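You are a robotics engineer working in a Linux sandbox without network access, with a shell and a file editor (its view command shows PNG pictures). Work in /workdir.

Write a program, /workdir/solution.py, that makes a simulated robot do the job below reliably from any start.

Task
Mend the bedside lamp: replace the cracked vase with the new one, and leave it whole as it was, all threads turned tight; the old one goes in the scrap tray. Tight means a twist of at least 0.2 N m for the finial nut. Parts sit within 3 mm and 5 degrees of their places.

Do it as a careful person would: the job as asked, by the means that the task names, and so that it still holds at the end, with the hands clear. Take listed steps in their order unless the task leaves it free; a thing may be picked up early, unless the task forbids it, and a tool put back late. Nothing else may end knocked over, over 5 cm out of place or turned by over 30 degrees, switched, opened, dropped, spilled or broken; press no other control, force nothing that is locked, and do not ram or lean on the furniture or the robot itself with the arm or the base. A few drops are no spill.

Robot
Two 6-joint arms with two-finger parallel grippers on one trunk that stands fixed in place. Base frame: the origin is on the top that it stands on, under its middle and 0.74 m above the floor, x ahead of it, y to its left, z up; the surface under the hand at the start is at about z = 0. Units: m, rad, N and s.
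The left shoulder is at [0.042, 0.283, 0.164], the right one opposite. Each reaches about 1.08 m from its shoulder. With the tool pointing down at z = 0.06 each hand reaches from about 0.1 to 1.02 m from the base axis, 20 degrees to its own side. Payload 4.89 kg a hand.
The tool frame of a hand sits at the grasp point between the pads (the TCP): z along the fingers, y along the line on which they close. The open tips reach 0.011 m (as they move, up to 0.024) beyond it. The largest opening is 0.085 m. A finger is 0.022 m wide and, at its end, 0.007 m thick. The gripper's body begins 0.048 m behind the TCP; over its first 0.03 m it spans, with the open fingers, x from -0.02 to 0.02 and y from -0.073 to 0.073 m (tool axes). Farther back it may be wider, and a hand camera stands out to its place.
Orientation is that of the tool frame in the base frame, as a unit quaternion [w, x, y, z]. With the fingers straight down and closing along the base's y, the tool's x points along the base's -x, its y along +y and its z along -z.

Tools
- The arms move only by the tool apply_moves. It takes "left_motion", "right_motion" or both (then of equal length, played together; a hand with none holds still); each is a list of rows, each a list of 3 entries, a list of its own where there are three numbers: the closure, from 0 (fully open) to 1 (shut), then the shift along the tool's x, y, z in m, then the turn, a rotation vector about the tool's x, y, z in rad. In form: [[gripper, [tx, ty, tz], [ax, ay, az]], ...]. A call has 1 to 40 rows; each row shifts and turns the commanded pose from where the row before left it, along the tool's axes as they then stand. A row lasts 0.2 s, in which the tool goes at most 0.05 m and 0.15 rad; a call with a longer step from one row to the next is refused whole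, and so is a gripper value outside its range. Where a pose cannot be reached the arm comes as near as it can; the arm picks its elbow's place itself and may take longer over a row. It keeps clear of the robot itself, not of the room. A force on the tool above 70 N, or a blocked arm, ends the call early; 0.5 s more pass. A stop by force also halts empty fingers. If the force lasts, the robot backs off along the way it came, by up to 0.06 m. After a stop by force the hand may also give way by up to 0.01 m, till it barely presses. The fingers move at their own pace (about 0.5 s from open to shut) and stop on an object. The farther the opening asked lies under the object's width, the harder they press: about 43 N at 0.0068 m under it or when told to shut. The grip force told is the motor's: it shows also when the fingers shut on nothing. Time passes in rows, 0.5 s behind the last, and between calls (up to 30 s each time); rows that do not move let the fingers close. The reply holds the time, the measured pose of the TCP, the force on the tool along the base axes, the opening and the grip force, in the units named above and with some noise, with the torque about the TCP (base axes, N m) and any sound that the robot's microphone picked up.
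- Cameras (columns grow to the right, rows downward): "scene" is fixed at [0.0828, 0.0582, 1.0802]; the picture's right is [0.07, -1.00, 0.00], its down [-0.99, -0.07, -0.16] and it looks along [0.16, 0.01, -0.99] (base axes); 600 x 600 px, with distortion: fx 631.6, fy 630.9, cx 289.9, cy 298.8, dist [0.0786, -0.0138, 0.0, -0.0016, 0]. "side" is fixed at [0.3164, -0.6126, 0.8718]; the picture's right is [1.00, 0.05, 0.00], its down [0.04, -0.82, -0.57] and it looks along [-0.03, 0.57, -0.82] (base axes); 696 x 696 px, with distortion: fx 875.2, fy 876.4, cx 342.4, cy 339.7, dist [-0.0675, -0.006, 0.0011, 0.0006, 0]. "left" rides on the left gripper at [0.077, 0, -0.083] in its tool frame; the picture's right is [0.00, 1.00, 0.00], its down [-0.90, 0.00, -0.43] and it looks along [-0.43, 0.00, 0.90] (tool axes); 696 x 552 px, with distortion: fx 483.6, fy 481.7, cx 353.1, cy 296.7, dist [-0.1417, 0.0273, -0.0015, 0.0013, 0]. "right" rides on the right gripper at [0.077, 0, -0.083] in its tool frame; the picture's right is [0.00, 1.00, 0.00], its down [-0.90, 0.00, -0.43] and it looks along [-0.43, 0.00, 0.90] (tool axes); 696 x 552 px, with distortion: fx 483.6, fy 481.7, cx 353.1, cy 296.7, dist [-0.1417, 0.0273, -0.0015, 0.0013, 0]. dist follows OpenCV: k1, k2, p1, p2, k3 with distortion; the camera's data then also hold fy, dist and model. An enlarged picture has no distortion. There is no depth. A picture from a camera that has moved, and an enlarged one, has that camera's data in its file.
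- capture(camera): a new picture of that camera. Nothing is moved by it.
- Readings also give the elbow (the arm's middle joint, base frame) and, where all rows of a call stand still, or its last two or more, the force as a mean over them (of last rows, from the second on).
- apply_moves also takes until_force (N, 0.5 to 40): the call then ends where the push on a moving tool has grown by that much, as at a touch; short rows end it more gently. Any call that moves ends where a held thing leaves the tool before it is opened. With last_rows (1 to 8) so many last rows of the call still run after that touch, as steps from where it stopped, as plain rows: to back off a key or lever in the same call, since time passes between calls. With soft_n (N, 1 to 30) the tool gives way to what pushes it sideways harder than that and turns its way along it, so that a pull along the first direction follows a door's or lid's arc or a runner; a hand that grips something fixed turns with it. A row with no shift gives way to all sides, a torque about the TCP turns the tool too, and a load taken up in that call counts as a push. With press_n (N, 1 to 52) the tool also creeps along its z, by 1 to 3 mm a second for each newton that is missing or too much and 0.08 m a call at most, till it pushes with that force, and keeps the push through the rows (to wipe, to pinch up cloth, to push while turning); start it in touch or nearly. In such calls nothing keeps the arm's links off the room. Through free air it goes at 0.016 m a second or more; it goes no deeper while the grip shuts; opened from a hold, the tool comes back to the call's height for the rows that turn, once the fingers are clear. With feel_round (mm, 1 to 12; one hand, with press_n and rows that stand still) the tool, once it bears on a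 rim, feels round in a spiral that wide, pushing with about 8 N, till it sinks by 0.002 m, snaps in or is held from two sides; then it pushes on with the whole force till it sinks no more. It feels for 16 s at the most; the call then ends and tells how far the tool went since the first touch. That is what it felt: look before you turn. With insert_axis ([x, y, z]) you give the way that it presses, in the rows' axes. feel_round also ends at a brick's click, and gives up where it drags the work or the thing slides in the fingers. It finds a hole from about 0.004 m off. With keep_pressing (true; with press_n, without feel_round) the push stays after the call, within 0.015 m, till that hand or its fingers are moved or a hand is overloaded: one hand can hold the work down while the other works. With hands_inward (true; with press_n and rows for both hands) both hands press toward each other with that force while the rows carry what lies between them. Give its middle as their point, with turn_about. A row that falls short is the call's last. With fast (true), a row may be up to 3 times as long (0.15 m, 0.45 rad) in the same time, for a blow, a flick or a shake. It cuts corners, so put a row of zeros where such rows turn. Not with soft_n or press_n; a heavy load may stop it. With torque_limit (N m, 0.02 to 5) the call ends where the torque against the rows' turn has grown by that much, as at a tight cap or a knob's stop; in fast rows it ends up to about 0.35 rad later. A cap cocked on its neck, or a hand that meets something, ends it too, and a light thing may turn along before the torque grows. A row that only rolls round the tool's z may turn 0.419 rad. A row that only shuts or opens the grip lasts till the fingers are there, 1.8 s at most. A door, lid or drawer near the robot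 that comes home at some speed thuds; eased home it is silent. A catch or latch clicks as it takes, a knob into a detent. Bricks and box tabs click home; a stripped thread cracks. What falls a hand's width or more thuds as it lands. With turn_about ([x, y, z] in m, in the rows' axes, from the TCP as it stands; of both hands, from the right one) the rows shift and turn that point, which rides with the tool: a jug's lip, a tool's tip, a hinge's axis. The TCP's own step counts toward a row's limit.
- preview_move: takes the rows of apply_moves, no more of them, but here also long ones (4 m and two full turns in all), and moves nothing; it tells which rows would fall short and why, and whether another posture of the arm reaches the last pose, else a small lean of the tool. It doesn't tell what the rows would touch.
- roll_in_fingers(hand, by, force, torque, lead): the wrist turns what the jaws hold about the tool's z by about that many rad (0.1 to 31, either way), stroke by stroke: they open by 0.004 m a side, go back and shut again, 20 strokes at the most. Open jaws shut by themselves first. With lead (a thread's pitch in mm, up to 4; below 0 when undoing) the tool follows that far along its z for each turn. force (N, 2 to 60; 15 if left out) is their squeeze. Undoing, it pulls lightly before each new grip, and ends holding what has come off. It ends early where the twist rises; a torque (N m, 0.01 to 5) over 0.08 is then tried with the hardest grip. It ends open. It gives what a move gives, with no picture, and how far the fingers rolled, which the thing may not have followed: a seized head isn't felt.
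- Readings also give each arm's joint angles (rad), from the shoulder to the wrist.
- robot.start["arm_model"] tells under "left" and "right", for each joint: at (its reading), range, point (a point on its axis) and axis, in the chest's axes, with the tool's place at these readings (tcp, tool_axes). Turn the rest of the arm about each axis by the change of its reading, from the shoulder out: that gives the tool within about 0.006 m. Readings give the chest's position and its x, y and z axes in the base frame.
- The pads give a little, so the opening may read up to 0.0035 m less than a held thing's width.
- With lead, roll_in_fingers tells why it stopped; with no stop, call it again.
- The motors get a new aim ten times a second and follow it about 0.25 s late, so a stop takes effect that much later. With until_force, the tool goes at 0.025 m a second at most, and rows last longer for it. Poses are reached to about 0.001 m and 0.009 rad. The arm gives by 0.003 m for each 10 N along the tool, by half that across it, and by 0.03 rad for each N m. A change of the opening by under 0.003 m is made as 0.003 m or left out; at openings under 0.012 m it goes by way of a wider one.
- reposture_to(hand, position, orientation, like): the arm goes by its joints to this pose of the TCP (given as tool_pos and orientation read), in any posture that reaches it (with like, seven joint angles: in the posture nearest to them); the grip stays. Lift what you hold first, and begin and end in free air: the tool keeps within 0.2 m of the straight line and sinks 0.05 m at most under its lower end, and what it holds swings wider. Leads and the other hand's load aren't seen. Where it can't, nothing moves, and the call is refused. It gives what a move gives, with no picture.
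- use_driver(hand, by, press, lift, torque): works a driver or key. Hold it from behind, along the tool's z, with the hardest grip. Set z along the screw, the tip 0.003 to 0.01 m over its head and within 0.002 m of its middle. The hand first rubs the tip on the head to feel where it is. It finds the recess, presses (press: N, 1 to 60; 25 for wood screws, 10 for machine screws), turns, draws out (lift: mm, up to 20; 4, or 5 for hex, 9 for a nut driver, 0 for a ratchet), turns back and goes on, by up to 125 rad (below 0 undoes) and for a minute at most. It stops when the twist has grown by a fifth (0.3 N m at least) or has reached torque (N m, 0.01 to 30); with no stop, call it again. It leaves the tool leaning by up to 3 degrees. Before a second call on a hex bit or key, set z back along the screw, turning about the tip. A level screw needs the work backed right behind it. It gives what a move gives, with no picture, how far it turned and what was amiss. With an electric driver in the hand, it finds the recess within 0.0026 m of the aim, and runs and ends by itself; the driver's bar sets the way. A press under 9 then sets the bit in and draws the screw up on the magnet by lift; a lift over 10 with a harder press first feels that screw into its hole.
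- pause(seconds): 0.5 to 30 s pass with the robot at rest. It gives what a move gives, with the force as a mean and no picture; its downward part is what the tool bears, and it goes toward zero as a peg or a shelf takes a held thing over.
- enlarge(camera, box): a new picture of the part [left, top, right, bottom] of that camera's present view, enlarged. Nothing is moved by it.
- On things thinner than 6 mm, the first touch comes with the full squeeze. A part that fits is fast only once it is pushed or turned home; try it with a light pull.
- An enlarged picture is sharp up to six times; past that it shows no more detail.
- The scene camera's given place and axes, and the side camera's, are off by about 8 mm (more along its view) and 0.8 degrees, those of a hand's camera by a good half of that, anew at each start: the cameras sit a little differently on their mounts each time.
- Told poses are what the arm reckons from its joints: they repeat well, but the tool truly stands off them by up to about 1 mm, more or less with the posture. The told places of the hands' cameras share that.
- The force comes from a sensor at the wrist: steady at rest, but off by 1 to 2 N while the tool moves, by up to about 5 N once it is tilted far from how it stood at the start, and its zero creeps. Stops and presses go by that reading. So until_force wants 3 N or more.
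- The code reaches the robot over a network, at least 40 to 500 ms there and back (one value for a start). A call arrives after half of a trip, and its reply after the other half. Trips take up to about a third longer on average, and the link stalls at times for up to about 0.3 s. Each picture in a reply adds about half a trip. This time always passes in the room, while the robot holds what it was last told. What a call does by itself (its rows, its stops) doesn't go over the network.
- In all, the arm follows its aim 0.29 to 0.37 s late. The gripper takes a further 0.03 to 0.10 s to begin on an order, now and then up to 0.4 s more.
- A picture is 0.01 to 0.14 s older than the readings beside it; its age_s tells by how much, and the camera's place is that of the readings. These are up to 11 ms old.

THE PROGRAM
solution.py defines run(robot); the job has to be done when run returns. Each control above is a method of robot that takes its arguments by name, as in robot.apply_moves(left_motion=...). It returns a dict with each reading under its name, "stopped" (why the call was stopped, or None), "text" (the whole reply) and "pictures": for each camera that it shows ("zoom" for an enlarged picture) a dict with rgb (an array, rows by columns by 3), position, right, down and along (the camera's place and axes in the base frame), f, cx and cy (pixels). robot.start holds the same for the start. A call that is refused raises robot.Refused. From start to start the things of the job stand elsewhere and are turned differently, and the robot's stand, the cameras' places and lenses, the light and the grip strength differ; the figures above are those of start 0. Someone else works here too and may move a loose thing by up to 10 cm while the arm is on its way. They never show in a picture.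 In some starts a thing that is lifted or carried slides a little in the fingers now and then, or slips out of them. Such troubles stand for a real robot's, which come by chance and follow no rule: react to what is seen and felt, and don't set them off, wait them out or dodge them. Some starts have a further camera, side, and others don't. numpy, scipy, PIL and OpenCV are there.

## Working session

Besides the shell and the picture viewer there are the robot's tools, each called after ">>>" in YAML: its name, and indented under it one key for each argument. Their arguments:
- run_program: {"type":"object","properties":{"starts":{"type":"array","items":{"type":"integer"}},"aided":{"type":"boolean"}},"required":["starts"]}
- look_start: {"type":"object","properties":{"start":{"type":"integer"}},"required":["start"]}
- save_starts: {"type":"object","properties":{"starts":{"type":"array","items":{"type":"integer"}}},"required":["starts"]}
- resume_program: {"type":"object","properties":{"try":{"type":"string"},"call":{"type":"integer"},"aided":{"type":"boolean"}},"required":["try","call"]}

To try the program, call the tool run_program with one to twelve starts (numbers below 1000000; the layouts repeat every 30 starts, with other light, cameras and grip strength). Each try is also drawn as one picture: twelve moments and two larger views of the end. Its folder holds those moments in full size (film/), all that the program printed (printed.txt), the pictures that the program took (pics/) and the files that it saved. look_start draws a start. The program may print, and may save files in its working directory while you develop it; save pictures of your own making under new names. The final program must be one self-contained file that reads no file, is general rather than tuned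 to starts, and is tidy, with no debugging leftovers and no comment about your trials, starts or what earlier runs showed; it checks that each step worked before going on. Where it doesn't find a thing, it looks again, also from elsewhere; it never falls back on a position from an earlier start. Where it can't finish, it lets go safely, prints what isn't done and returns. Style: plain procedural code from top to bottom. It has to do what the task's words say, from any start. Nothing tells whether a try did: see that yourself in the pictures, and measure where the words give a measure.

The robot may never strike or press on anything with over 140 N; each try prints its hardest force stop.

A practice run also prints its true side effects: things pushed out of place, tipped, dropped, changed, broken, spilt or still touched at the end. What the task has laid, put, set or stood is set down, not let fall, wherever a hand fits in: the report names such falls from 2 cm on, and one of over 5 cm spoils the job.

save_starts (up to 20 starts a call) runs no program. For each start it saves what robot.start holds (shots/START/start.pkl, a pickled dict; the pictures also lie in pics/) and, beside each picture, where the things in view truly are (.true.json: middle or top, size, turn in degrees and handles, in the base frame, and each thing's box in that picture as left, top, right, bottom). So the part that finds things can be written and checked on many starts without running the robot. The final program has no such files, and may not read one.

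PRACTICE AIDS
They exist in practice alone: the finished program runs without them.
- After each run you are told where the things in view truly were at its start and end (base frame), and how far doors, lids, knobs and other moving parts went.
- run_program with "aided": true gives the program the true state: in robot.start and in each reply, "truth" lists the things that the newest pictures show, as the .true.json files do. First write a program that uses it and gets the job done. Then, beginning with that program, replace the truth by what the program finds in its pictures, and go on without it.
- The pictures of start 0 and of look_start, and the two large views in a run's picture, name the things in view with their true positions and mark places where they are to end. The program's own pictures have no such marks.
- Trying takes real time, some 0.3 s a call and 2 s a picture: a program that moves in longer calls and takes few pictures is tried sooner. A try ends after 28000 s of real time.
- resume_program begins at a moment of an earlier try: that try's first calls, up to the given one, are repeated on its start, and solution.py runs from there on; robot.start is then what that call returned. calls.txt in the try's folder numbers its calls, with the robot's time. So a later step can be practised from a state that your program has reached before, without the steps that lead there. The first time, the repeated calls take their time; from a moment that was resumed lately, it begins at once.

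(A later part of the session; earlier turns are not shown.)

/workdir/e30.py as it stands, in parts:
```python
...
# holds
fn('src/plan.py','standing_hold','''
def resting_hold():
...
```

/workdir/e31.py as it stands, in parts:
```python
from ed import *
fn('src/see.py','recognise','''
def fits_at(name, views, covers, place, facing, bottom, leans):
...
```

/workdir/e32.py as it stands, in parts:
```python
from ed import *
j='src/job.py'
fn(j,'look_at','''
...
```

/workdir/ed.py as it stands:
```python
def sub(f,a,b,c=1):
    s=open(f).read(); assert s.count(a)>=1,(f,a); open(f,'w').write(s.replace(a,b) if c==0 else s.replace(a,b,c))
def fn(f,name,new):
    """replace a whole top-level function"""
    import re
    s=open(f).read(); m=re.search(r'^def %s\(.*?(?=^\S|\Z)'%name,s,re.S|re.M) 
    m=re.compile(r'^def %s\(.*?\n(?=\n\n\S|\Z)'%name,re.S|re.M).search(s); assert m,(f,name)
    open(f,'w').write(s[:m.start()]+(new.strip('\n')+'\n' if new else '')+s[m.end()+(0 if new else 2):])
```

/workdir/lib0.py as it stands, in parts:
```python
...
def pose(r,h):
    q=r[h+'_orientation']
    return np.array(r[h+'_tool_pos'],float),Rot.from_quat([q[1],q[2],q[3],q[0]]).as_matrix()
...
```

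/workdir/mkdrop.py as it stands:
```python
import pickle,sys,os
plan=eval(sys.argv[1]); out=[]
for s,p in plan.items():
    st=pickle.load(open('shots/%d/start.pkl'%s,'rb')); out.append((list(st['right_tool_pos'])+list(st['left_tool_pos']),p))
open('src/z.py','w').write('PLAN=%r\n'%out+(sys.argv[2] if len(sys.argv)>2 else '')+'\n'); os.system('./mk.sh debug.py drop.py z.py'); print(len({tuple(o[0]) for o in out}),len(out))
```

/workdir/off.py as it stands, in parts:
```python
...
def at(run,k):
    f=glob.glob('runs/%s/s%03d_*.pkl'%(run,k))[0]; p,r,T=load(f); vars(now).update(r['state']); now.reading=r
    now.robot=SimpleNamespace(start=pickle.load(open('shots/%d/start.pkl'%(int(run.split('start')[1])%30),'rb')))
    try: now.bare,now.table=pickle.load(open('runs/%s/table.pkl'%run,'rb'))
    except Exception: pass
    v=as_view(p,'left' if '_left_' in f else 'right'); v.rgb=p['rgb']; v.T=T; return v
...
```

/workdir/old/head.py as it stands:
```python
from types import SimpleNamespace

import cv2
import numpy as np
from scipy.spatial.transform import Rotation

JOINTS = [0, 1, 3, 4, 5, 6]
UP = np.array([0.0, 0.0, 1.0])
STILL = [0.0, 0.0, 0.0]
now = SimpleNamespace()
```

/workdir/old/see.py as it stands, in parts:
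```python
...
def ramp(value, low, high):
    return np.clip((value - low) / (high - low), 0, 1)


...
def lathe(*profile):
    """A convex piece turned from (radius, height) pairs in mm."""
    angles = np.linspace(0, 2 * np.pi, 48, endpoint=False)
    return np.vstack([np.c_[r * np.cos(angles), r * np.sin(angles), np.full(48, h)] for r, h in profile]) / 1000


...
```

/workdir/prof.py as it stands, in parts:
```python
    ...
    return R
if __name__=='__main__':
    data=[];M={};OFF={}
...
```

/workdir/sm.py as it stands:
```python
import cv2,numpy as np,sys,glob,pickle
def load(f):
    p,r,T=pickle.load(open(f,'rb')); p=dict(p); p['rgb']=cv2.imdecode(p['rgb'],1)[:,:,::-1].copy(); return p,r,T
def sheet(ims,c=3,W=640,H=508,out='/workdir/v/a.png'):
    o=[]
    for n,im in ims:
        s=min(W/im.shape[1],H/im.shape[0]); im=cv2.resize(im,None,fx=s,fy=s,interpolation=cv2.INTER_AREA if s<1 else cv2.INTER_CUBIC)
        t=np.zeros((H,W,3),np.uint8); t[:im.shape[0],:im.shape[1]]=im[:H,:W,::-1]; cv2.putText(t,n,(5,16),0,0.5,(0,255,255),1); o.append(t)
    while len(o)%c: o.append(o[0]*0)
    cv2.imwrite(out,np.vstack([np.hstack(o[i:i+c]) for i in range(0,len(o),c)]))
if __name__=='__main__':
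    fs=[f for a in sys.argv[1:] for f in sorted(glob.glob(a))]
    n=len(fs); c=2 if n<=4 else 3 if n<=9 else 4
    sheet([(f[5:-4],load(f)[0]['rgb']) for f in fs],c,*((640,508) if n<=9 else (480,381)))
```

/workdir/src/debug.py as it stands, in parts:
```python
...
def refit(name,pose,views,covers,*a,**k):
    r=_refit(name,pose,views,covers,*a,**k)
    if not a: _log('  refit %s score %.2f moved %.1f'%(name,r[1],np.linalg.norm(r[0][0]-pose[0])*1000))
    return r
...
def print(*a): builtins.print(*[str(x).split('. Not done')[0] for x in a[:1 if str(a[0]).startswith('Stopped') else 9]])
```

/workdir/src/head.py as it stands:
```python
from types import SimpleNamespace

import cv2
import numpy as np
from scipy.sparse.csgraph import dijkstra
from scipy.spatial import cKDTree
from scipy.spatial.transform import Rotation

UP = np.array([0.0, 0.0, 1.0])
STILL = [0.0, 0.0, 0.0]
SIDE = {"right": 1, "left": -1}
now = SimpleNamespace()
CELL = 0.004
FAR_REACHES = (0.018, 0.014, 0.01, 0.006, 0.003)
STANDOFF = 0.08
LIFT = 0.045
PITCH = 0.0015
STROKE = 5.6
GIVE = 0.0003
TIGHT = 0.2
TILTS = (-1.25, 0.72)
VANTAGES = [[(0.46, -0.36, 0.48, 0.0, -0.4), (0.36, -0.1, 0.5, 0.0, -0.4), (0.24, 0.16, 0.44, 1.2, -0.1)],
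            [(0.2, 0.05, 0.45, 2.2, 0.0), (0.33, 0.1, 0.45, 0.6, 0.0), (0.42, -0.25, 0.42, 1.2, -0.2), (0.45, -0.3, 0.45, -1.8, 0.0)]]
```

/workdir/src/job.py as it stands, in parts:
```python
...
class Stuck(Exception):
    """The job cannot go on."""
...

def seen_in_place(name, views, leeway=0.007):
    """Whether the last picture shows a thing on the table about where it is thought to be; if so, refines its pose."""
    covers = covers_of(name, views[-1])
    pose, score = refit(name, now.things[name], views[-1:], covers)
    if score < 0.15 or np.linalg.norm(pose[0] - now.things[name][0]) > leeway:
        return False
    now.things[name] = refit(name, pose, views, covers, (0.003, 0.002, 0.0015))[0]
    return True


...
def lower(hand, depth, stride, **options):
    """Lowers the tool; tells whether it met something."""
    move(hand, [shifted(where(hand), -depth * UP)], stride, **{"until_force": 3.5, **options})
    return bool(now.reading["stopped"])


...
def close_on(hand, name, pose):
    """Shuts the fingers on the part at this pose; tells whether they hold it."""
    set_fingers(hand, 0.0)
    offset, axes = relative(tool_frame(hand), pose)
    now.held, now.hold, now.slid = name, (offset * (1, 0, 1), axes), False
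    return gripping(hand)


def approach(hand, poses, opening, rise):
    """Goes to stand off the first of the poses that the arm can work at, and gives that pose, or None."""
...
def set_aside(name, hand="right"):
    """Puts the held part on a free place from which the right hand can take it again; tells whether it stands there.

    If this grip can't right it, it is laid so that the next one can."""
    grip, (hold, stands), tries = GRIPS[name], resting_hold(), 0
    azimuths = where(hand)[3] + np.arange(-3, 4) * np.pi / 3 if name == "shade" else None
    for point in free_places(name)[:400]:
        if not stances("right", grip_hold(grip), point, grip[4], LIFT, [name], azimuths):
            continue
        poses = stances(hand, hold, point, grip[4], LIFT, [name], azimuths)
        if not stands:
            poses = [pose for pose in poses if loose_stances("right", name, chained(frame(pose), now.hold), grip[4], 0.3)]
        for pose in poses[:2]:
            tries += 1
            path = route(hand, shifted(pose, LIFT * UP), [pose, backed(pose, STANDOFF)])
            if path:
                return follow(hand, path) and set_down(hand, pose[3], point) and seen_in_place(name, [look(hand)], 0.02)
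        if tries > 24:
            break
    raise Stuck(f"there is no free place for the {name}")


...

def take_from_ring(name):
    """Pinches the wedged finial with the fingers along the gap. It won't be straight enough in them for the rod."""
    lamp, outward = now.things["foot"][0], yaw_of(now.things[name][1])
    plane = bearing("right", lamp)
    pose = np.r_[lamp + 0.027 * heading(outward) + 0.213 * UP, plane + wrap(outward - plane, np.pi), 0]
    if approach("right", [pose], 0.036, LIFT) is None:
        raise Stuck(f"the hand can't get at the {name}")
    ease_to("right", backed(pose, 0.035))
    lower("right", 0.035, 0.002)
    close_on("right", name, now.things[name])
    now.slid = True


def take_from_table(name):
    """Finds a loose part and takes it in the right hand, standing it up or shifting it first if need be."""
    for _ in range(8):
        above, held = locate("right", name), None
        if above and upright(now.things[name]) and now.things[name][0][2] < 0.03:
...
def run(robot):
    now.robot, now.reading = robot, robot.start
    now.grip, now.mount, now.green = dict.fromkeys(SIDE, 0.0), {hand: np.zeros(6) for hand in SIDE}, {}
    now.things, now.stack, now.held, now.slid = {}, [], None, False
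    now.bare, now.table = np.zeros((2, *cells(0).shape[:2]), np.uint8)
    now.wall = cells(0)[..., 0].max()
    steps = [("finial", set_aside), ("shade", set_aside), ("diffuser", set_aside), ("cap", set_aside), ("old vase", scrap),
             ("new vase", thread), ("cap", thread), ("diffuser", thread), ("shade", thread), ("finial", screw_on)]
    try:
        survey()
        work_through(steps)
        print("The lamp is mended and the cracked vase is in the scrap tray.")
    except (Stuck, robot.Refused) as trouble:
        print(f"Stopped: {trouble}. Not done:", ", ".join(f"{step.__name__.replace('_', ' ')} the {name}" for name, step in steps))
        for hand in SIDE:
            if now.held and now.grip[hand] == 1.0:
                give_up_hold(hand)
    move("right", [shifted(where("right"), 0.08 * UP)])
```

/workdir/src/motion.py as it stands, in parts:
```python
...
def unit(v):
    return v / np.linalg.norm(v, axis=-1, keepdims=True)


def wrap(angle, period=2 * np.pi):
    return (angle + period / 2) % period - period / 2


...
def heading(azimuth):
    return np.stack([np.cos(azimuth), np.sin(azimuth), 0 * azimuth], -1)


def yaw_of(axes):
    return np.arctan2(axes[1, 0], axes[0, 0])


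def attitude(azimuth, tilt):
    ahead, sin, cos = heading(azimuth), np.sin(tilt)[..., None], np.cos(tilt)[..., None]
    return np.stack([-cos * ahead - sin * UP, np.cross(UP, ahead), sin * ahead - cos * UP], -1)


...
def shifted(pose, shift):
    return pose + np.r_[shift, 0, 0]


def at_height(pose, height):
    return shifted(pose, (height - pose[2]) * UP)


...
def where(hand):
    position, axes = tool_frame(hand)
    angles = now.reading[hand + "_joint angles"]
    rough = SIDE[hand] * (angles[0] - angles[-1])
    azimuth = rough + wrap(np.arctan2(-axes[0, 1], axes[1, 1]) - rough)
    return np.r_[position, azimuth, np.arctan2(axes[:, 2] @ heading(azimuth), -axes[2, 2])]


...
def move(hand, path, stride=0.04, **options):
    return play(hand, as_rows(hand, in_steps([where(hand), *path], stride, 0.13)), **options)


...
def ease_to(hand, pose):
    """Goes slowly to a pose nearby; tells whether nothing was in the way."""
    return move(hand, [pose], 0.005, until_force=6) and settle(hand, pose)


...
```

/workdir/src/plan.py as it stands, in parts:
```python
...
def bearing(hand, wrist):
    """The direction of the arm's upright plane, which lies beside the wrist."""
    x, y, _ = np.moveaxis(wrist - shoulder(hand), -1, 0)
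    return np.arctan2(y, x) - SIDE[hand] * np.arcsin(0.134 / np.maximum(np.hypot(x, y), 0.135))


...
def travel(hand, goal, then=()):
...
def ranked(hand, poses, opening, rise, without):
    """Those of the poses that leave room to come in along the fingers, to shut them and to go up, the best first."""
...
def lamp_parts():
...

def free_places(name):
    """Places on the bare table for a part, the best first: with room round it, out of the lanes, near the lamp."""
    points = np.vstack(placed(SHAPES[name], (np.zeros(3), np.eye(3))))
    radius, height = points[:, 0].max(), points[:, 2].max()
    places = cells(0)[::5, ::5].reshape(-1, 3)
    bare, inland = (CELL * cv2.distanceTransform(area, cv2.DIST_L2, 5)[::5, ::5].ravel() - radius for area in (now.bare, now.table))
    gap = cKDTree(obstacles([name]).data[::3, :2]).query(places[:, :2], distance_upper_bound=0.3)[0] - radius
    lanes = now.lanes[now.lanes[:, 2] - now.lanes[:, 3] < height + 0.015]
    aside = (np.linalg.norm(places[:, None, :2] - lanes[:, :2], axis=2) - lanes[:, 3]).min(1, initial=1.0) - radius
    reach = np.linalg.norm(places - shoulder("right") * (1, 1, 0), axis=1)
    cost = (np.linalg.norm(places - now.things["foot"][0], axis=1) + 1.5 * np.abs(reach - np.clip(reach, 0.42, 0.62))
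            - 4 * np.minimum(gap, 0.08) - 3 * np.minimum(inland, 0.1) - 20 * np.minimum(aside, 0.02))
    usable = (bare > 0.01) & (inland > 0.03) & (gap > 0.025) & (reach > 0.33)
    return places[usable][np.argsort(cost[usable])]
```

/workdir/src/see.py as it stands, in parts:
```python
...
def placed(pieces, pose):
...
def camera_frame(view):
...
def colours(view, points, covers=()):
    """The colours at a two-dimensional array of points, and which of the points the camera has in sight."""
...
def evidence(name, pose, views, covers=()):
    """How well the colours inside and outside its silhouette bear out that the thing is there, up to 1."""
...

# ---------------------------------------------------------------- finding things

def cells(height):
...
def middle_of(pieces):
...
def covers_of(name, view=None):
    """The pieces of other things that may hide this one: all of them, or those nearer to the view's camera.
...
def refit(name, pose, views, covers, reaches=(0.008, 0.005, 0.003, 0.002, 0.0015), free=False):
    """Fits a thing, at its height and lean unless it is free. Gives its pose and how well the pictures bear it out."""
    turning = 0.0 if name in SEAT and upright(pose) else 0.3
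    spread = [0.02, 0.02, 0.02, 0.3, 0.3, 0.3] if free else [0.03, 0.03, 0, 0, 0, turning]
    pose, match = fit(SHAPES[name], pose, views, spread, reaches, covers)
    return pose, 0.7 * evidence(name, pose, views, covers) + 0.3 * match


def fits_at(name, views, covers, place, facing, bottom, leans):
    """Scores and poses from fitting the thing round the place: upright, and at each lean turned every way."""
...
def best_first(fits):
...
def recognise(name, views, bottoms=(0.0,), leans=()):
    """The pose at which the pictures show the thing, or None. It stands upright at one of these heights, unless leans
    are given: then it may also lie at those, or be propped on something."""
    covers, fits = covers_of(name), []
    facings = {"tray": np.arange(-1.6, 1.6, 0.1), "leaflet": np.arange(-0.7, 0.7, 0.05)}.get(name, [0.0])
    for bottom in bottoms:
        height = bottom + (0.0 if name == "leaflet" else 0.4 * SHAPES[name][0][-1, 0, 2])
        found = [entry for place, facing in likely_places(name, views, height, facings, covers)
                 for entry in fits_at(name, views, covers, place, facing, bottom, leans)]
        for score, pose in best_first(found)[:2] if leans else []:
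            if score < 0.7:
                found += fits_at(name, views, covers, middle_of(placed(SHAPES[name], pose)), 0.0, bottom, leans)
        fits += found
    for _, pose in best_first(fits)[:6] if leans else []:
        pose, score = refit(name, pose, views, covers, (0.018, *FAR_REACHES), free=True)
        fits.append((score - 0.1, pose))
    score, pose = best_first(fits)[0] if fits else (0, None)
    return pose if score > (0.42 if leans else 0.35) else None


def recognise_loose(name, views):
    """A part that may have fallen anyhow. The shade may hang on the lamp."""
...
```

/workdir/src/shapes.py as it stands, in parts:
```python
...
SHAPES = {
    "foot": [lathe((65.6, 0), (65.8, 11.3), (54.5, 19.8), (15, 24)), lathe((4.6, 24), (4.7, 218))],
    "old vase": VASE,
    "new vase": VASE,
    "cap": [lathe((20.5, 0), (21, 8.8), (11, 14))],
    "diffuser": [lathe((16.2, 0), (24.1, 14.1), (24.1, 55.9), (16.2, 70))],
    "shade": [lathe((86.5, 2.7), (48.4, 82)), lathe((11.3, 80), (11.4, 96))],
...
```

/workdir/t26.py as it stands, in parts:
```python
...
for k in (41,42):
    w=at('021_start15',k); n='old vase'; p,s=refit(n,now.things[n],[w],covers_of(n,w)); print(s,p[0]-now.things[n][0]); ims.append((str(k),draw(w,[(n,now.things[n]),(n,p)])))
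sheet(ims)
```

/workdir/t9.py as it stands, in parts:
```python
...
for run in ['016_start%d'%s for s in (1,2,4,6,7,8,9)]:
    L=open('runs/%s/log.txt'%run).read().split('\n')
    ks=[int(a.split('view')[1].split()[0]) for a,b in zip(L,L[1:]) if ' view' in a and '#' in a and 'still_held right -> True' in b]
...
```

View /workdir/v/a.png

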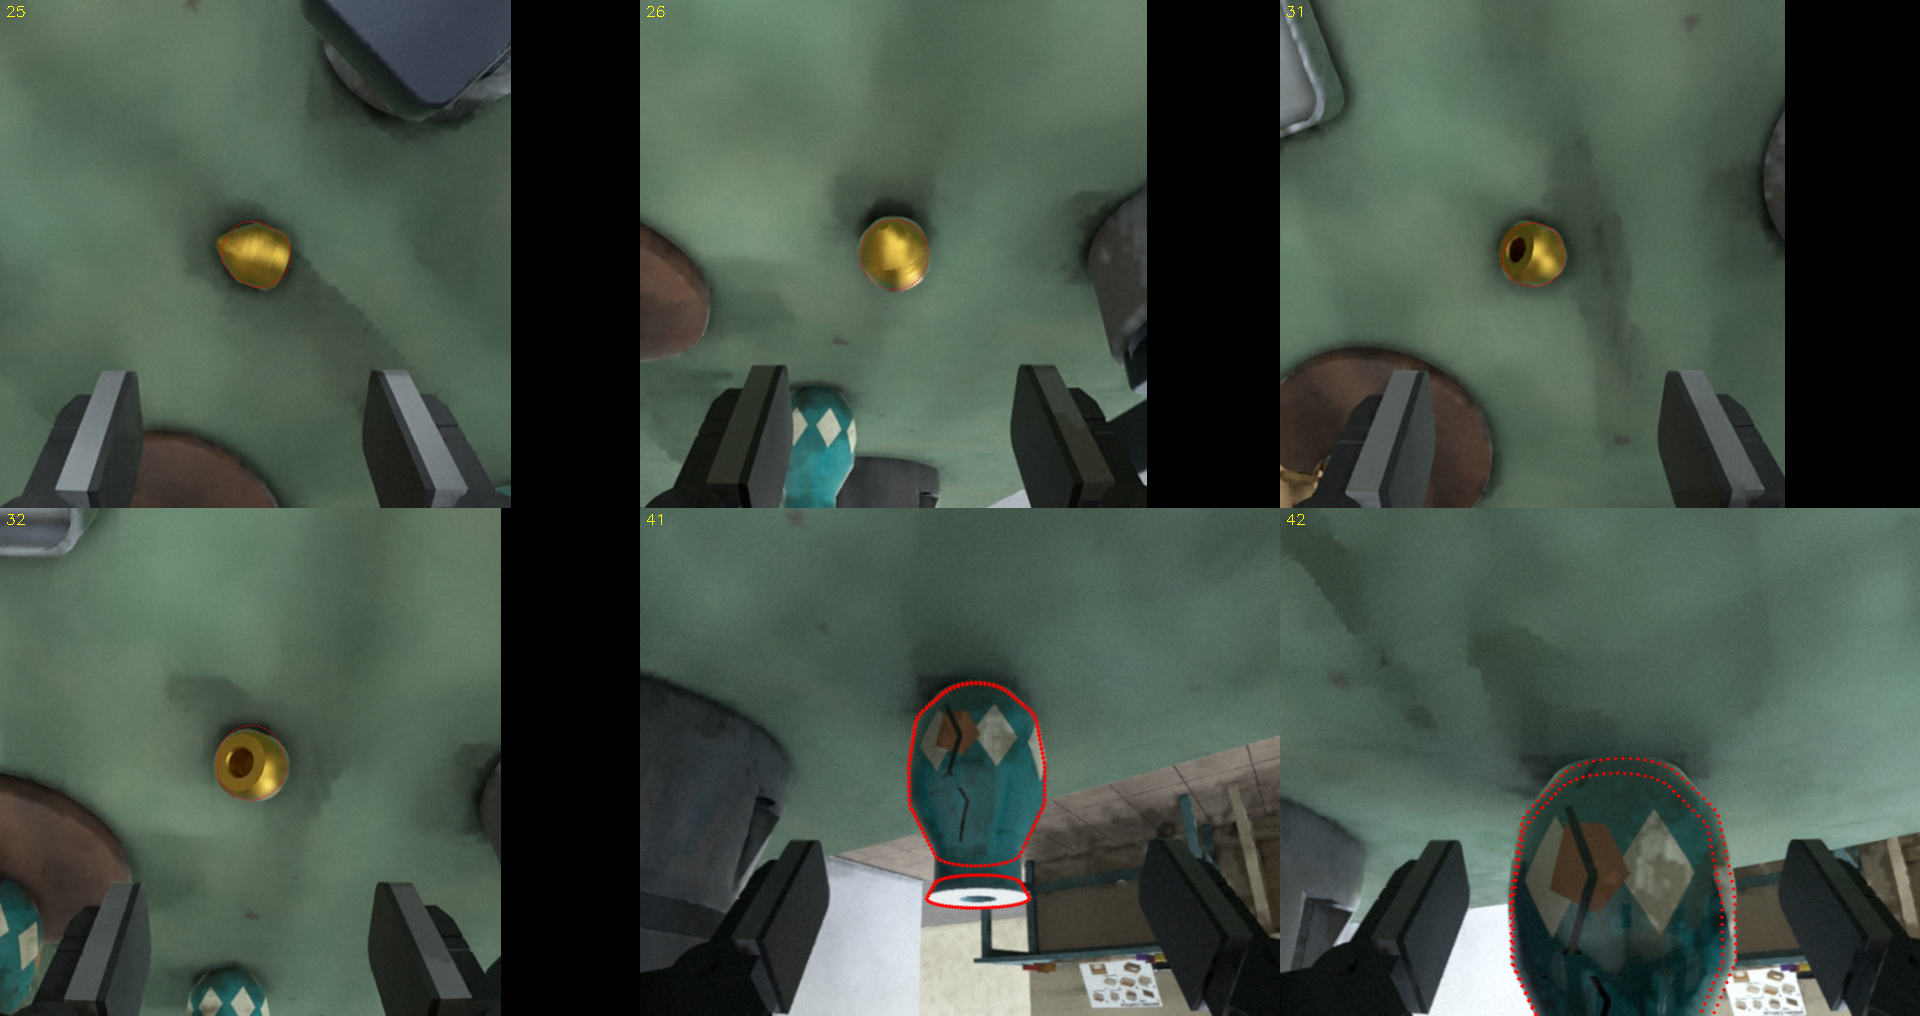

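```bash
cd /workdir && nproc && ls runs | cut -c1-3 | uniq -c | tr '\n' ' ' && cat > tl.py <<'E'
# leaflet / tray / new vase recognition over all saved surveys
from off import *
from multiprocessing import Pool
import os
def one(run):
    try:
        fs=sorted(glob.glob('runs/%s/s0*_right_.pkl'%run))
        if len(fs)<9: return
        last=at(run,9); st=dict(vars(now)); T=last.T
        if 'leaflet' not in st['things']: return run,'noleaf'
        views=[]
        for k in (1,2,3):
            v=at(run,k); views.append(v)
        T=views[-1].T
        last=at(run,9); old=now.things['leaflet']
        for n in ('leaflet','tray','new vase'): now.things.pop(n,None)
        t=time.process_time(); p=recognise('leaflet',views)
        c=np.array(T['leaflet']['centre'][:2]); e=lambda p: (np.round((p[0][:2]-c)*1000).tolist(),round(float(wrap(np.degrees(yaw_of(p[1]))-T['leaflet']['yaw']-90,180)),1))
        return run,e(old),p and e(p),p and round(float(refit('leaflet',p,views,covers_of('leaflet'))[1]),2),round(time.process_time()-t,1)
    except Exception as x: return run,repr(x)
if __name__=='__main__':
    runs=sorted(r for r in os.listdir('runs') if r[:3]>=sys.argv[1])
    with Pool(8) as P: R=[r for r in P.map(one,runs) if r]
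    bad=[r for r in R if len(r)<5 or not r[2] or np.hypot(*r[2][0])>8 or np.hypot(*r[1][0])>8]
    print(len(R),len(bad)); [print(r) for r in bad]; print(sorted(r[3] for r in R if len(r)==5 and r[3])[:20],np.mean([r[4] for r in R if len(r)==5]))
E
OMP_NUM_THREADS=1 OPENBLAS_NUM_THREADS=1 python3 tl.py 015
```

```text
2
      1 003       1 004       1 005       1 006       1 007       1 008       2 009       1 010      12 011       1 012       1 013       8 014       3 015      10 016      10 017      10 018      10 019      10 020      12 021 65 9
('015_start3', "ValueError('operands could not be broadcast together with shapes (275,450) (275,400) (275,450) ')")
('015_start4', "ValueError('operands could not be broadcast together with shapes (275,450) (275,400) (275,450) ')")
('015_start7', 'noleaf')
('016_start8', "KeyError('leaflet')")
('017_start8', "KeyError('leaflet')")
('018_start18', ([20.0, 93.0], -0.2), ([20.0, 93.0], -0.2), 0.35, 1.3)
('019_start18', ([20.0, 93.0], -0.2), ([20.0, 93.0], -0.2), 0.35, 1.3)
('020_start18', ([20.0, 89.0], 0.0), ([20.0, 89.0], 0.0), 0.4, 1.2)
('021_start18', ([21.0, 98.0], -0.3), ([21.0, 98.0], -0.3), 0.35, 1.2)
[0.35, 0.35, 0.35, 0.4, 0.62, 0.64, 0.65, 0.65, 0.7, 0.7, 0.72, 0.75, 0.75, 0.75, 0.75, 0.75, 0.76, 0.76, 0.76, 0.76] 1.2633333333333332
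```

```bash
cd /workdir && cat > e33.py <<'E'
from ed import *
s='src/see.py'
sub(s,'''        for score, pose in best_first(found)[:2] if leans else []:
            if score < 0.7:
                found += fits_at(name, views, covers, middle_of(placed(SHAPES[name], pose)), 0.0, bottom, leans)
''','''        for score, pose in best_first(found)[:2 if leans else 1]:
            for slide in (np.arange(-0.18, 0.19, 0.03) if name == "leaflet" else [0.0]) if score < 0.7 else []:
                place = middle_of(placed(SHAPES[name], pose)) + slide * pose[1][:, 1]
                found += fits_at(name, views, covers, place, yaw_of(pose[1]), bottom, leans)
''')
E
python3 e33.py; sed -i 's/Pool(8)/Pool(2)/' tl.py; OMP_NUM_THREADS=1 OPENBLAS_NUM_THREADS=1 python3 tl.py 016
cat > tf.py <<'E'
# loose finial recognition
from off import *
import os,re
from multiprocessing import Pool
def one(c):
    run,ks,name=c
    try:
        vs=[at(run,k) for k in ks]; T=vs[-1].T[name]
        if name in now.stack: now.stack.remove(name)
        t=time.process_time(); p=recognise_loose(name,vs)
        if not p: return run,ks,T['tilt'],None,99
        return run,ks,T['tilt'],int(np.degrees(np.arccos(np.clip(p[1][2,2],-1,1)))),round(float(np.linalg.norm(p[0]+p[1][:,2]*HH[name]/2-T['centre'])*1000),1),round(time.process_time()-t,1)
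    except Exception as x: return run,ks,0,None,99,repr(x)
HH={'finial':.030,'shade':.096,'diffuser':.070,'cap':.014,'old vase':.085,'new vase':.085}
if __name__=='__main__':
    name=sys.argv[2]; C=[]
    for r in sorted(os.listdir('runs')):
        if r[:3]>=sys.argv[1] and os.path.exists('runs/%s/log.txt'%r):
            C+=[(r,(int(a),int(b)),name) for a,b in re.findall(r'recognise %s \(view(\d+),view(\d+)\)'%name,open('runs/%s/log.txt'%r).read())]
    with Pool(2) as P: R=P.map(one,C)
    bad=[r for r in R if r[3] is None or min(abs(r[3]-r[2]),abs(180-r[3]-r[2]) if name=='diffuser' else 999)>14 or r[4]>3.5]
    print(len(R),len(bad),np.median([r[4] for r in R]),np.mean([r[5] for r in R if len(r)>5 and r[3] is not None])); [print(r) for r in bad]
E
OMP_NUM_THREADS=1 OPENBLAS_NUM_THREADS=1 python3 tf.py 017 finial
```

```text
62 6
('016_start8', "KeyError('leaflet')")
('017_start8', "KeyError('leaflet')")
('018_start18', ([20.0, 93.0], -0.2), ([1.0, 1.0], 0.1), 0.74, 2.1)
('019_start18', ([20.0, 93.0], -0.2), ([2.0, 0.0], 0.0), 0.73, 2.1)
('020_start18', ([20.0, 89.0], 0.0), ([3.0, -0.0], -0.0), 0.82, 2.1)
('021_start18', ([21.0, 98.0], -0.3), ([2.0, 2.0], 0.1), 0.72, 2.1)
[0.62, 0.63, 0.65, 0.66, 0.7, 0.7, 0.72, 0.72, 0.73, 0.74, 0.75, 0.75, 0.75, 0.75, 0.75, 0.76, 0.76, 0.76, 0.76, 0.76] 1.3183333333333331
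36 6 1.0 1.4805555555555556
('019_start16', (17, 18), 124, 131, 4.7, 1.0)
('020_start10', (24, 25), 124, 0, 4.4, 1.1)
('020_start11', (15, 16), 124, 0, 4.8, 1.1)
('020_start11', (19, 20), 124, 131, 5.4, 1.1)
('021_start16', (25, 26), 84, 131, 7.8, 2.4)
('021_start16', (31, 32), 125, 0, 4.0, 1.7)
```

```bash
cd /workdir && cat > e34.py <<'E'
from ed import *
s='src/see.py'
sub(s,'''# ---------------------------------------------------------------- finding things
''','''def hole_shows(pose, view):
    """1 if the finial's dark hole is where this pose turns it to the camera, -1 if not, 0 if it is turned away."""
    colour, shown = colours(view, lathe((2.5, 0), (9, 0)) @ pose[1].T + pose[0])
    hole, rim = colour[..., 2].mean(1)
    facing = pose[1][:, 2] @ unit(pose[0] - camera_frame(view)[0]) > 0.35
    return (2 * ramp(rim - hole, 0.1, 0.6) - 1) * (facing and shown.all())


# ---------------------------------------------------------------- finding things
''')
sub(s,'''    return pose, 0.7 * evidence(name, pose, views, covers) + 0.3 * match
''','''    hole = np.mean([hole_shows(pose, view) for view in views]) if name == "finial" else 0
    return pose, 0.7 * evidence(name, pose, views, covers) + 0.3 * match + 0.2 * hole
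''')
E
python3 e34.py; export OMP_NUM_THREADS=1 OPENBLAS_NUM_THREADS=1; python3 tf.py 017 finial; sed -i 's/FAR_REACHES = (0.018, 0.014, 0.01, 0.006, 0.003)/FAR_REACHES = (0.018, 0.014, 0.01, 0.006, 0.003, 0.002)/' src/head.py;  python3 tf.py 017 finial
```

```text
36 2 0.95 1.4944444444444445
('019_start16', (17, 18), 124, 131, 4.7, 1.1)
('020_start11', (19, 20), 124, 131, 5.4, 1.0)
36 2 0.8500000000000001 1.6750000000000003
('019_start16', (17, 18), 124, 131, 6.0, 1.3)
('020_start11', (19, 20), 124, 131, 5.5, 1.2)
```

```bash
cd /workdir && sed -i 's/FAR_REACHES = (0.018, 0.014, 0.01, 0.006, 0.003, 0.002)/FAR_REACHES = (0.018, 0.014, 0.01, 0.006, 0.003)/' src/head.py && cat > e35.py <<'E'
from ed import *
j='src/job.py'
fn(j,'seen_in_place','''
def seen_in_place(name, views, leeway=0.012):
    """Whether the last picture shows a thing on the table about where it is thought to be; if so, refines its pose."""
    covers = covers_of(name, views[-1])
    pose, score = refit(name, now.things[name], views[-1:], covers)
    if score < 0.15 or np.linalg.norm(pose[0] - now.things[name][0]) > leeway:
        return False
    now.things[name] = refit(name, now.things[name] if views[1:] else pose, views, covers, (0.004, 0.003, 0.002, 0.0015))[0]
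    return True
''')
fn(j,'take_from_ring','''
def take_from_ring(name):
    """Pinches the wedged finial with the corners of the fingertips. It won't be straight enough in them for the rod."""
    lamp, outward = now.things["foot"][0], yaw_of(now.things[name][1])
    plane, corner, poses = bearing("right", lamp), lamp + 0.029 * heading(outward) + 0.216 * UP, []
    for azimuth, tilt in np.array([(outward, -0.7), (outward + np.pi, 0.7), (outward, -0.35), (outward + np.pi, 0.35)]):
        tcp = corner - attitude(azimuth, tilt) @ (0.011 * np.sign(tilt), 0, 0.023)
        poses.append(np.r_[tcp, plane + wrap(azimuth - plane), tilt])
    poses = sorted(ranked("right", poses, 0.034, LIFT, lamp_parts() + [name]), key=lambda pose: -abs(pose[4]))
    pose = approach("right", poses, 0.034, LIFT)
    if pose is None:
        raise Stuck(f"the hand can't get at the {name}")
    ease_to("right", pose)
    lower("right", 0.031, 0.002)
    close_on("right", name, now.things[name])
    now.slid = True
''')
sub('src/plan.py','def free_places(name):','def free_places(name, room):')
sub('src/plan.py','with room round it, out of the lanes','with this room round it, out of the lanes')
sub('src/plan.py','np.minimum(gap, 0.08)','np.minimum(gap, room)')
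sub(j,'free_places(name)[:400]','free_places(name, 0.08 if stands else 0.2)[:400]')
sub(j,'''    move("right", [shifted(where("right"), 0.08 * UP)])
''','''    travel("right", at_height(where("right"), 0.38))
''')
E
python3 e35.py; python3 mkdrop.py "{10:('finial',1,-.012),11:('finial',1,-.022),12:('finial',1,-.012),13:('finial',1,-.018),14:('finial',1,-.01),15:('old vase',1,-.05),16:('finial',1,-.06),17:('old vase',1,-.15),22:('finial',1,-.015),23:('finial',1,-.008),24:('finial',1,-.02),25:('finial',1,-.012)}" "$(cat src/stop.txt)"
```

```text
12 12
```

>>> run_program:
  starts: [10,11,12,13,14,15,16,17,22,23,24,25]
  aided: true

```text
start 10: the program ran to its end; ended at 199 s after 118 calls; force stops 0; side effects: none; picture: runs/022_start10/film.png
truly, at the start (base frame, m): new vase middle [0.278, 0.301, 0.043], turned 132.0 degrees; opal diffuser middle [0.325, 0.1, 0.158], turned -90.0 degrees; pleated bedside shade middle [0.325, 0.1, 0.161], turned -90.0 degrees; finial nut middle [0.325, 0.1, 0.224], turned -90.0 degrees; cracked vase middle [0.325, 0.1, 0.067], turned -90.0 degrees; old scrap top [0.327, -0.165, 0.004], turned -63.0 degrees; leaflet middle [0.603, 0.048, 0.133], turned -85.0 degrees
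truly, at the end (base frame, m): new vase middle [0.278, 0.301, 0.043], turned 132.0 degrees; opal diffuser middle [0.325, 0.1, 0.158], turned -90.0 degrees; pleated bedside shade middle [0.325, 0.1, 0.161], turned -90.0 degrees; finial nut middle [0.166, 0.019, 0.015], turned -35.0 degrees; cracked vase middle [0.325, 0.1, 0.067], turned -90.0 degrees; old scrap top [0.327, -0.165, 0.004], turned -63.0 degrees; weighted lamp foot middle [0.325, 0.1, 0.109], turned -90.0 degrees; scrap tray middle [0.327, -0.165, 0.015], turned -63.0 degrees; leaflet middle [0.603, 0.048, 0.133], turned -85.0 degrees
Stopped: RECOVERED
cpu 13 heard:thud@135 DROP:finial@135 set_aside-no:finial@135 give_up_hold:finial@135 on_rod-no:finial@142 restage:('finial',)@162 moved:finial@196

start 11: the program ran to its end; ended at 326 s after 197 calls; force stops 0; side effects: none; picture: runs/022_start11/film.png
truly, at the start (base frame, m): new vase middle [0.081, 0.197, 0.043], turned 154.0 degrees; brass vase cap middle [0.275, 0.1, 0.116], turned -90.0 degrees; opal diffuser middle [0.275, 0.1, 0.158], turned -90.0 degrees; pleated bedside shade middle [0.275, 0.1, 0.161], turned -90.0 degrees; finial nut middle [0.275, 0.1, 0.224], turned -90.0 degrees; cracked vase middle [0.275, 0.1, 0.067], turned -90.0 degrees; old scrap top [0.395, -0.23, 0.004], turned -88.0 degrees; leaflet middle [0.562, 0.097, 0.133], turned -82.0 degrees
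truly, at the end (base frame, m): new vase middle [0.081, 0.197, 0.043], turned 154.0 degrees; brass vase cap middle [0.275, 0.1, 0.116], turned -90.0 degrees; opal diffuser middle [0.275, 0.1, 0.158], turned -90.0 degrees; pleated bedside shade middle [0.276, 0.099, 0.161], turned -78.0 degrees; finial nut middle [0.359, -0.061, 0.015], turned -60.0 degrees; cracked vase middle [0.275, 0.1, 0.067], turned -90.0 degrees; old scrap top [0.395, -0.23, 0.004], turned -88.0 degrees; leaflet middle [0.566, 0.097, 0.133], turned -82.0 degrees; weighted lamp foot middle [0.275, 0.1, 0.109], turned -90.0 degrees; scrap tray middle [0.395, -0.23, 0.015], turned -88.0 degrees
Stopped: RECOVERED
cpu 22 DROP:finial@139 set_aside-no:finial@139 give_up_hold:finial@139 on_rod-no:finial@146 take_from_ring:()@150 heard:thud@168 give_up_hold:finial@168 moved:finial@170 on_rod-no:finial@174 restage:('finial',)@189 moved:finial@208 set_aside-no:finial@226 restage:('finial',)@231 give_up_hold:finial@248 restage:('finial',)@260 set_aside-no:finial@282 give_up_hold:finial@282 restage:('finial',)@291 slid:fi

start 12: the program ran to its end; ended at 255 s after 161 calls; force stops 0; side effects: none; picture: runs/022_start12/film.png
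truly, at the start (base frame, m): new vase middle [0.178, 0.27, 0.043], turned -169.0 degrees; opal diffuser middle [0.325, 0.05, 0.158], turned -90.0 degrees; pleated bedside shade middle [0.325, 0.05, 0.161], turned -90.0 degrees; finial nut middle [0.325, 0.05, 0.224], turned -90.0 degrees; old scrap top [0.327, -0.291, 0.004], turned -116.0 degrees; leaflet middle [0.565, 0.012, 0.133], turned -82.0 degrees
truly, at the end (base frame, m): new vase middle [0.178, 0.27, 0.043], turned -169.0 degrees; opal diffuser middle [0.325, 0.051, 0.158], turned -92.0 degrees; pleated bedside shade middle [0.325, 0.05, 0.161], turned -113.0 degrees; finial nut middle [0.145, 0.055, 0.015], turned -126.0 degrees; old scrap top [0.327, -0.291, 0.004], turned -116.0 degrees; weighted lamp foot middle [0.325, 0.05, 0.109], turned -90.0 degrees
Stopped: RECOVERED
cpu 16 DROP:finial@130 set_aside-no:finial@130 give_up_hold:finial@130 on_rod-no:finial@137 take_from_ring:()@140 heard:thud@161 set_aside-no:finial@161 give_up_hold:finial@161 moved:finial@163 restage:('finial',)@179 set_aside-no:finial@212 restage:('finial',)@219 moved:finial@249

start 13: the program ran to its end; ended at 272 s after 175 calls; force stops 0; side effects: none; picture: runs/022_start13/film.png
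truly, at the start (base frame, m): new vase middle [0.26, 0.239, 0.043], turned 126.0 degrees; opal diffuser middle [0.275, 0.1, 0.158], turned -90.0 degrees; pleated bedside shade middle [0.275, 0.1, 0.161], turned -90.0 degrees; finial nut middle [0.275, 0.1, 0.224], turned -90.0 degrees; cracked vase middle [0.275, 0.1, 0.067], turned -90.0 degrees; old scrap top [0.39, -0.225, 0.004], turned -95.0 degrees; leaflet middle [0.535, 0.126, 0.133], turned -76.0 degrees; scrap tray middle [0.39, -0.225, 0.015], turned -95.0 degrees
truly, at the end (base frame, m): new vase middle [0.26, 0.239, 0.043], turned 126.0 degrees; brass vase cap middle [0.275, 0.1, 0.116], turned -90.0 degrees; opal diffuser middle [0.275, 0.1, 0.158], turned -90.0 degrees; pleated bedside shade middle [0.059, 0.201, 0.048], turned -90.0 degrees; finial nut middle [0.07, 0.328, 0.013], turned -53.0 degrees; cracked vase middle [0.275, 0.1, 0.067], turned -90.0 degrees; old scrap top [0.39, -0.225, 0.004], turned -95.0 degrees; weighted lamp foot middle [0.275, 0.1, 0.109], turned -90.0 degrees
Stopped: RECOVERED
cpu 19 heard:thud@126 DROP:finial@126 set_aside-no:finial@126 give_up_hold:finial@126 on_rod-no:finial@133 restage:('finial',)@151 clear_round:()@151 call_in_left:()@151 restage:('finial',)@228

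start 14: the program ran to its end; ended at 271 s after 160 calls; force stops 0; side effects: none; picture: runs/022_start14/film.png
truly, at the start (base frame, m): new vase middle [0.178, 0.206, 0.043], turned -145.0 degrees; opal diffuser middle [0.275, 0.05, 0.158], turned -90.0 degrees; pleated bedside shade middle [0.275, 0.05, 0.161], turned -90.0 degrees; finial nut middle [0.275, 0.05, 0.224], turned -90.0 degrees; cracked vase middle [0.275, 0.05, 0.067], turned -90.0 degrees; old scrap top [0.315, -0.182, 0.004], turned -123.0 degrees; leaflet middle [0.565, 0.016, 0.133], turned -98.0 degrees; scrap tray middle [0.315, -0.182, 0.015], turned -123.0 degrees
truly, at the end (base frame, m): new vase middle [0.178, 0.206, 0.043], turned -145.0 degrees; opal diffuser middle [0.275, 0.05, 0.158], turned -90.0 degrees; pleated bedside shade middle [0.275, 0.05, 0.161], turned -91.0 degrees; finial nut middle [0.418, 0.101, 0.015], turned 175.0 degrees; cracked vase middle [0.275, 0.05, 0.067], turned -90.0 degrees; old scrap top [0.315, -0.182, 0.004], turned -123.0 degrees; weighted lamp foot middle [0.275, 0.05, 0.109], turned -90.0 degrees; leaflet middle [0.565, 0.016, 0.133], turned -98.0 degrees; scrap tray middle [0.315, -0.182, 0.015], turned -123.0 degrees
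Stopped: RECOVERED
cpu 24 heard:thud@136 DROP:finial@136 set_aside-no:finial@136 give_up_hold:finial@136 moved:finial@138 on_rod-no:finial@143 restage:('finial',)@157 moved:finial@186 set_aside-no:finial@188 restage:('finial',)@195 set_aside-no:finial@228 restage:('finial',)@233

start 15: the program ran to its end; ended at 451 s after 264 calls; force stops 0; side effects: none; picture: runs/022_start15/film.png
truly, at the start (base frame, m): new vase middle [0.248, 0.228, 0.043], turned 86.0 degrees; brass vase cap middle [0.275, 0.1, 0.116], turned -90.0 degrees; opal diffuser middle [0.275, 0.1, 0.158], turned -90.0 degrees; pleated bedside shade middle [0.275, 0.1, 0.161], turned -90.0 degrees; finial nut middle [0.275, 0.1, 0.224], turned -90.0 degrees; cracked vase middle [0.275, 0.1, 0.067], turned -90.0 degrees; old scrap top [0.255, -0.164, 0.004], turned -60.0 degrees; leaflet middle [0.564, 0.109, 0.133], turned -85.0 degrees
truly, at the end (base frame, m): new vase middle [0.248, 0.228, 0.043], turned 86.0 degrees; brass vase cap middle [0.4, 0.041, 0.007], turned -103.0 degrees; opal diffuser middle [0.139, 0.021, 0.035], turned 11.0 degrees; pleated bedside shade middle [0.039, 0.202, 0.048], turned -90.0 degrees; finial nut middle [0.382, -0.062, 0.015], turned 135.0 degrees; cracked vase middle [0.254, -0.163, 0.047], turned 145.0 degrees; scrap tray middle [0.256, -0.164, 0.015], turned -60.0 degrees
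Stopped: RECOVERED
cpu 46 set_aside-no:finial@149 give_up_hold:finial@149 moved:finial@151 restage:('finial',)@163 set_aside-no:finial@198 restage:('finial',)@203 moved:finial@228 heard:thud@348 DROP:old vase@348 scrap-no:old vase@348 give_up_hold:old vase@348 restage:('old vase',)@362 moved:old vase@401

start 16: the program ran to its end; ended at 238 s after 151 calls; force stops 0; side effects: none; picture: runs/022_start16/film.png
truly, at the start (base frame, m): new vase middle [0.141, 0.214, 0.043], turned 99.0 degrees; opal diffuser middle [0.275, 0.1, 0.158], turned -90.0 degrees; pleated bedside shade middle [0.275, 0.1, 0.161], turned -90.0 degrees; finial nut middle [0.275, 0.1, 0.224], turned -90.0 degrees; cracked vase middle [0.275, 0.1, 0.067], turned -90.0 degrees; old scrap top [0.288, -0.148, 0.004], turned -87.0 degrees; leaflet middle [0.491, 0.021, 0.133], turned -88.0 degrees; weighted lamp foot middle [0.275, 0.1, 0.109], turned -90.0 degrees; scrap tray middle [0.288, -0.148, 0.015], turned -87.0 degrees
truly, at the end (base frame, m): new vase middle [0.141, 0.214, 0.043], turned 99.0 degrees; opal diffuser middle [0.275, 0.1, 0.158], turned -90.0 degrees; pleated bedside shade middle [0.275, 0.1, 0.161], turned -90.0 degrees; finial nut middle [0.458, -0.28, 0.015], turned 106.0 degrees; cracked vase middle [0.275, 0.1, 0.067], turned -90.0 degrees; old scrap top [0.288, -0.148, 0.004], turned -87.0 degrees
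Stopped: RECOVERED
cpu 34 heard:thud@125 DROP:finial@125 set_aside-no:finial@125 give_up_hold:finial@125 restage:('finial',)@162 moved:finial@191 set_aside-no:finial@192 restage:('finial',)@197 moved:finial@233

start 17: the program ran to its end; ended at 355 s after 208 calls; force stops 0; side effects: none; picture: runs/022_start17/film.png
truly, at the start (base frame, m): new vase middle [0.255, 0.227, 0.043], turned -142.0 degrees; brass vase cap middle [0.275, 0.1, 0.116], turned -90.0 degrees; opal diffuser middle [0.275, 0.1, 0.158], turned -90.0 degrees; pleated bedside shade middle [0.275, 0.1, 0.161], turned -90.0 degrees; finial nut middle [0.275, 0.1, 0.224], turned -90.0 degrees; cracked vase middle [0.275, 0.1, 0.067], turned -90.0 degrees; old scrap top [0.353, -0.204, 0.004], turned -94.0 degrees; leaflet middle [0.528, 0.148, 0.133], turned -90.0 degrees
truly, at the end (base frame, m): new vase middle [0.255, 0.227, 0.043], turned -142.0 degrees; brass vase cap middle [0.132, -0.076, 0.007], turned 68.0 degrees; opal diffuser middle [0.12, 0.08, 0.035], turned -41.0 degrees; pleated bedside shade middle [0.54, -0.18, 0.048], turned -150.0 degrees; finial nut middle [0.12, 0.18, 0.015], turned -138.0 degrees; cracked vase middle [-0.021, 0.176, 0.026], turned 153.0 degrees; old scrap top [0.353, -0.204, 0.004], turned -94.0 degrees
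Stopped: there is no free place for the old vase
cpu 79 heard:thud@234 DROP:old vase@234 scrap-no:old vase@234 give_up_hold:old vase@234 moved:cap@241 restage:('old vase',)@249 set_aside-no:old vase@285 restage:('old vase',)@295 give_up_hold:old vase@316

start 22: the program ran to its end; ended at 237 s after 143 calls; force stops 0; side effects: none; picture: runs/022_start22/film.png
truly, at the start (base frame, m): new vase middle [0.105, 0.198, 0.043], turned 123.0 degrees; opal diffuser middle [0.325, 0.05, 0.158], turned -90.0 degrees; pleated bedside shade middle [0.325, 0.05, 0.161], turned -90.0 degrees; finial nut middle [0.325, 0.05, 0.224], turned -90.0 degrees; cracked vase middle [0.325, 0.05, 0.067], turned -90.0 degrees; old scrap top [0.325, -0.329, 0.004], turned -62.0 degrees; leaflet middle [0.581, 0.148, 0.133], turned -99.0 degrees
truly, at the end (base frame, m): new vase middle [0.105, 0.198, 0.043], turned 123.0 degrees; opal diffuser middle [0.325, 0.05, 0.158], turned -90.0 degrees; pleated bedside shade middle [0.325, 0.05, 0.161], turned -89.0 degrees; finial nut middle [0.378, -0.121, 0.015], turned 9.0 degrees; cracked vase middle [0.325, 0.05, 0.067], turned -90.0 degrees; old scrap top [0.325, -0.329, 0.004], turned -62.0 degrees; leaflet middle [0.581, 0.148, 0.133], turned -99.0 degrees; weighted lamp foot middle [0.325, 0.05, 0.109], turned -90.0 degrees; scrap tray middle [0.325, -0.329, 0.015], turned -62.0 degrees
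Stopped: RECOVERED
cpu 14 heard:thud@143 DROP:finial@143 set_aside-no:finial@143 give_up_hold:finial@143 on_rod-no:finial@150 restage:('finial',)@167 set_aside-no:finial@197 restage:('finial',)@203 moved:finial@231

start 23: the program ran to its end; ended at 183 s after 103 calls; force stops 0; side effects: none; picture: runs/022_start23/film.png
truly, at the start (base frame, m): new vase middle [0.19, 0.248, 0.043], turned 55.0 degrees; opal diffuser middle [0.275, 0.0, 0.158], turned -90.0 degrees; pleated bedside shade middle [0.275, 0.0, 0.161], turned -90.0 degrees; finial nut middle [0.275, 0.0, 0.224], turned -90.0 degrees; cracked vase middle [0.275, 0.0, 0.067], turned -90.0 degrees; old scrap top [0.264, -0.31, 0.004], turned -72.0 degrees; leaflet middle [0.577, -0.021, 0.133], turned -90.0 degrees
truly, at the end (base frame, m): new vase middle [0.19, 0.248, 0.043], turned 55.0 degrees; opal diffuser middle [0.275, 0.0, 0.158], turned -91.0 degrees; pleated bedside shade middle [0.275, 0.0, 0.161], turned -91.0 degrees; finial nut middle [0.38, -0.14, 0.015], turned -175.0 degrees; cracked vase middle [0.275, 0.0, 0.067], turned -90.0 degrees; old scrap top [0.264, -0.31, 0.004], turned -72.0 degrees; leaflet middle [0.577, -0.021, 0.133], turned -90.0 degrees; weighted lamp foot middle [0.275, 0.0, 0.109], turned -90.0 degrees; scrap tray middle [0.264, -0.31, 0.015], turned -72.0 degrees
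Stopped: RECOVERED
cpu 6 DROP:finial@136 set_aside-no:finial@136 give_up_hold:finial@136 on_rod-no:finial@143 take_from_ring:()@146 slid:finial@166 slid:finial@171

start 24: the program ran to its end; ended at 164 s after 102 calls; force stops 0; side effects: none; picture: runs/022_start24/film.png
truly, at the start (base frame, m): new vase middle [0.202, 0.157, 0.043], turned -27.0 degrees; brass vase cap middle [0.275, 0.0, 0.116], turned -90.0 degrees; opal diffuser middle [0.275, 0.0, 0.158], turned -90.0 degrees; pleated bedside shade middle [0.275, 0.0, 0.161], turned -90.0 degrees; finial nut middle [0.275, 0.0, 0.224], turned -90.0 degrees; cracked vase middle [0.275, 0.0, 0.067], turned -90.0 degrees; old scrap top [0.274, -0.198, 0.004], turned -72.0 degrees; leaflet middle [0.516, -0.068, 0.133], turned -97.0 degrees
truly, at the end (base frame, m): new vase middle [0.202, 0.157, 0.043], turned -27.0 degrees; brass vase cap middle [0.275, 0.0, 0.116], turned -90.0 degrees; opal diffuser middle [0.275, 0.0, 0.158], turned -90.0 degrees; pleated bedside shade middle [0.275, 0.0, 0.161], turned -92.0 degrees; finial nut middle [0.331, 0.157, 0.015], turned -45.0 degrees; cracked vase middle [0.275, 0.0, 0.067], turned -90.0 degrees; old scrap top [0.274, -0.198, 0.004], turned -72.0 degrees; weighted lamp foot middle [0.275, 0.0, 0.109], turned -90.0 degrees; leaflet middle [0.516, -0.068, 0.133], turned -97.0 degrees
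Stopped: RECOVERED
cpu 6 DROP:finial@127 set_aside-no:finial@127 give_up_hold:finial@127 on_rod-no:finial@133 take_from_ring:()@136 moved:finial@160

start 25: the program ran to its end; ended at 264 s after 156 calls; force stops 0; side effects: none; picture: runs/022_start25/film.png
truly, at the start (base frame, m): new vase middle [0.205, 0.086, 0.043], turned 121.0 degrees; brass vase cap middle [0.325, 0.0, 0.116], turned -90.0 degrees; opal diffuser middle [0.325, 0.0, 0.158], turned -90.0 degrees; pleated bedside shade middle [0.325, 0.0, 0.161], turned -90.0 degrees; finial nut middle [0.325, 0.0, 0.224], turned -90.0 degrees; cracked vase middle [0.325, 0.0, 0.067], turned -90.0 degrees; old scrap top [0.342, -0.361, 0.004], turned -58.0 degrees; leaflet middle [0.602, -0.016, 0.133], turned -91.0 degrees; weighted lamp foot middle [0.325, 0.0, 0.109], turned -90.0 degrees
truly, at the end (base frame, m): new vase middle [0.205, 0.086, 0.043], turned 121.0 degrees; brass vase cap middle [0.325, 0.0, 0.116], turned -90.0 degrees; opal diffuser middle [0.325, 0.0, 0.158], turned -91.0 degrees; pleated bedside shade middle [0.325, 0.0, 0.161], turned -91.0 degrees; finial nut middle [0.398, -0.139, 0.015], turned 129.0 degrees; cracked vase middle [0.325, 0.0, 0.067], turned -90.0 degrees; old scrap top [0.342, -0.361, 0.004], turned -58.0 degrees; leaflet middle [0.602, -0.016, 0.133], turned -91.0 degrees; scrap tray middle [0.342, -0.361, 0.015], turned -58.0 degrees; weighted lamp foot middle [0.325, 0.0, 0.109], turned -90.0 degrees
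Stopped: RECOVERED
cpu 19 DROP:finial@135 set_aside-no:finial@135 give_up_hold:finial@135 on_rod-no:finial@143 take_from_ring:()@146 moved:finial@175 moved:finial@175 seen_in_place-no:finial@177 set_aside-no:finial@177 restage:('finial',)@185 set_aside-no:finial@224 restage:('finial',)@228
```

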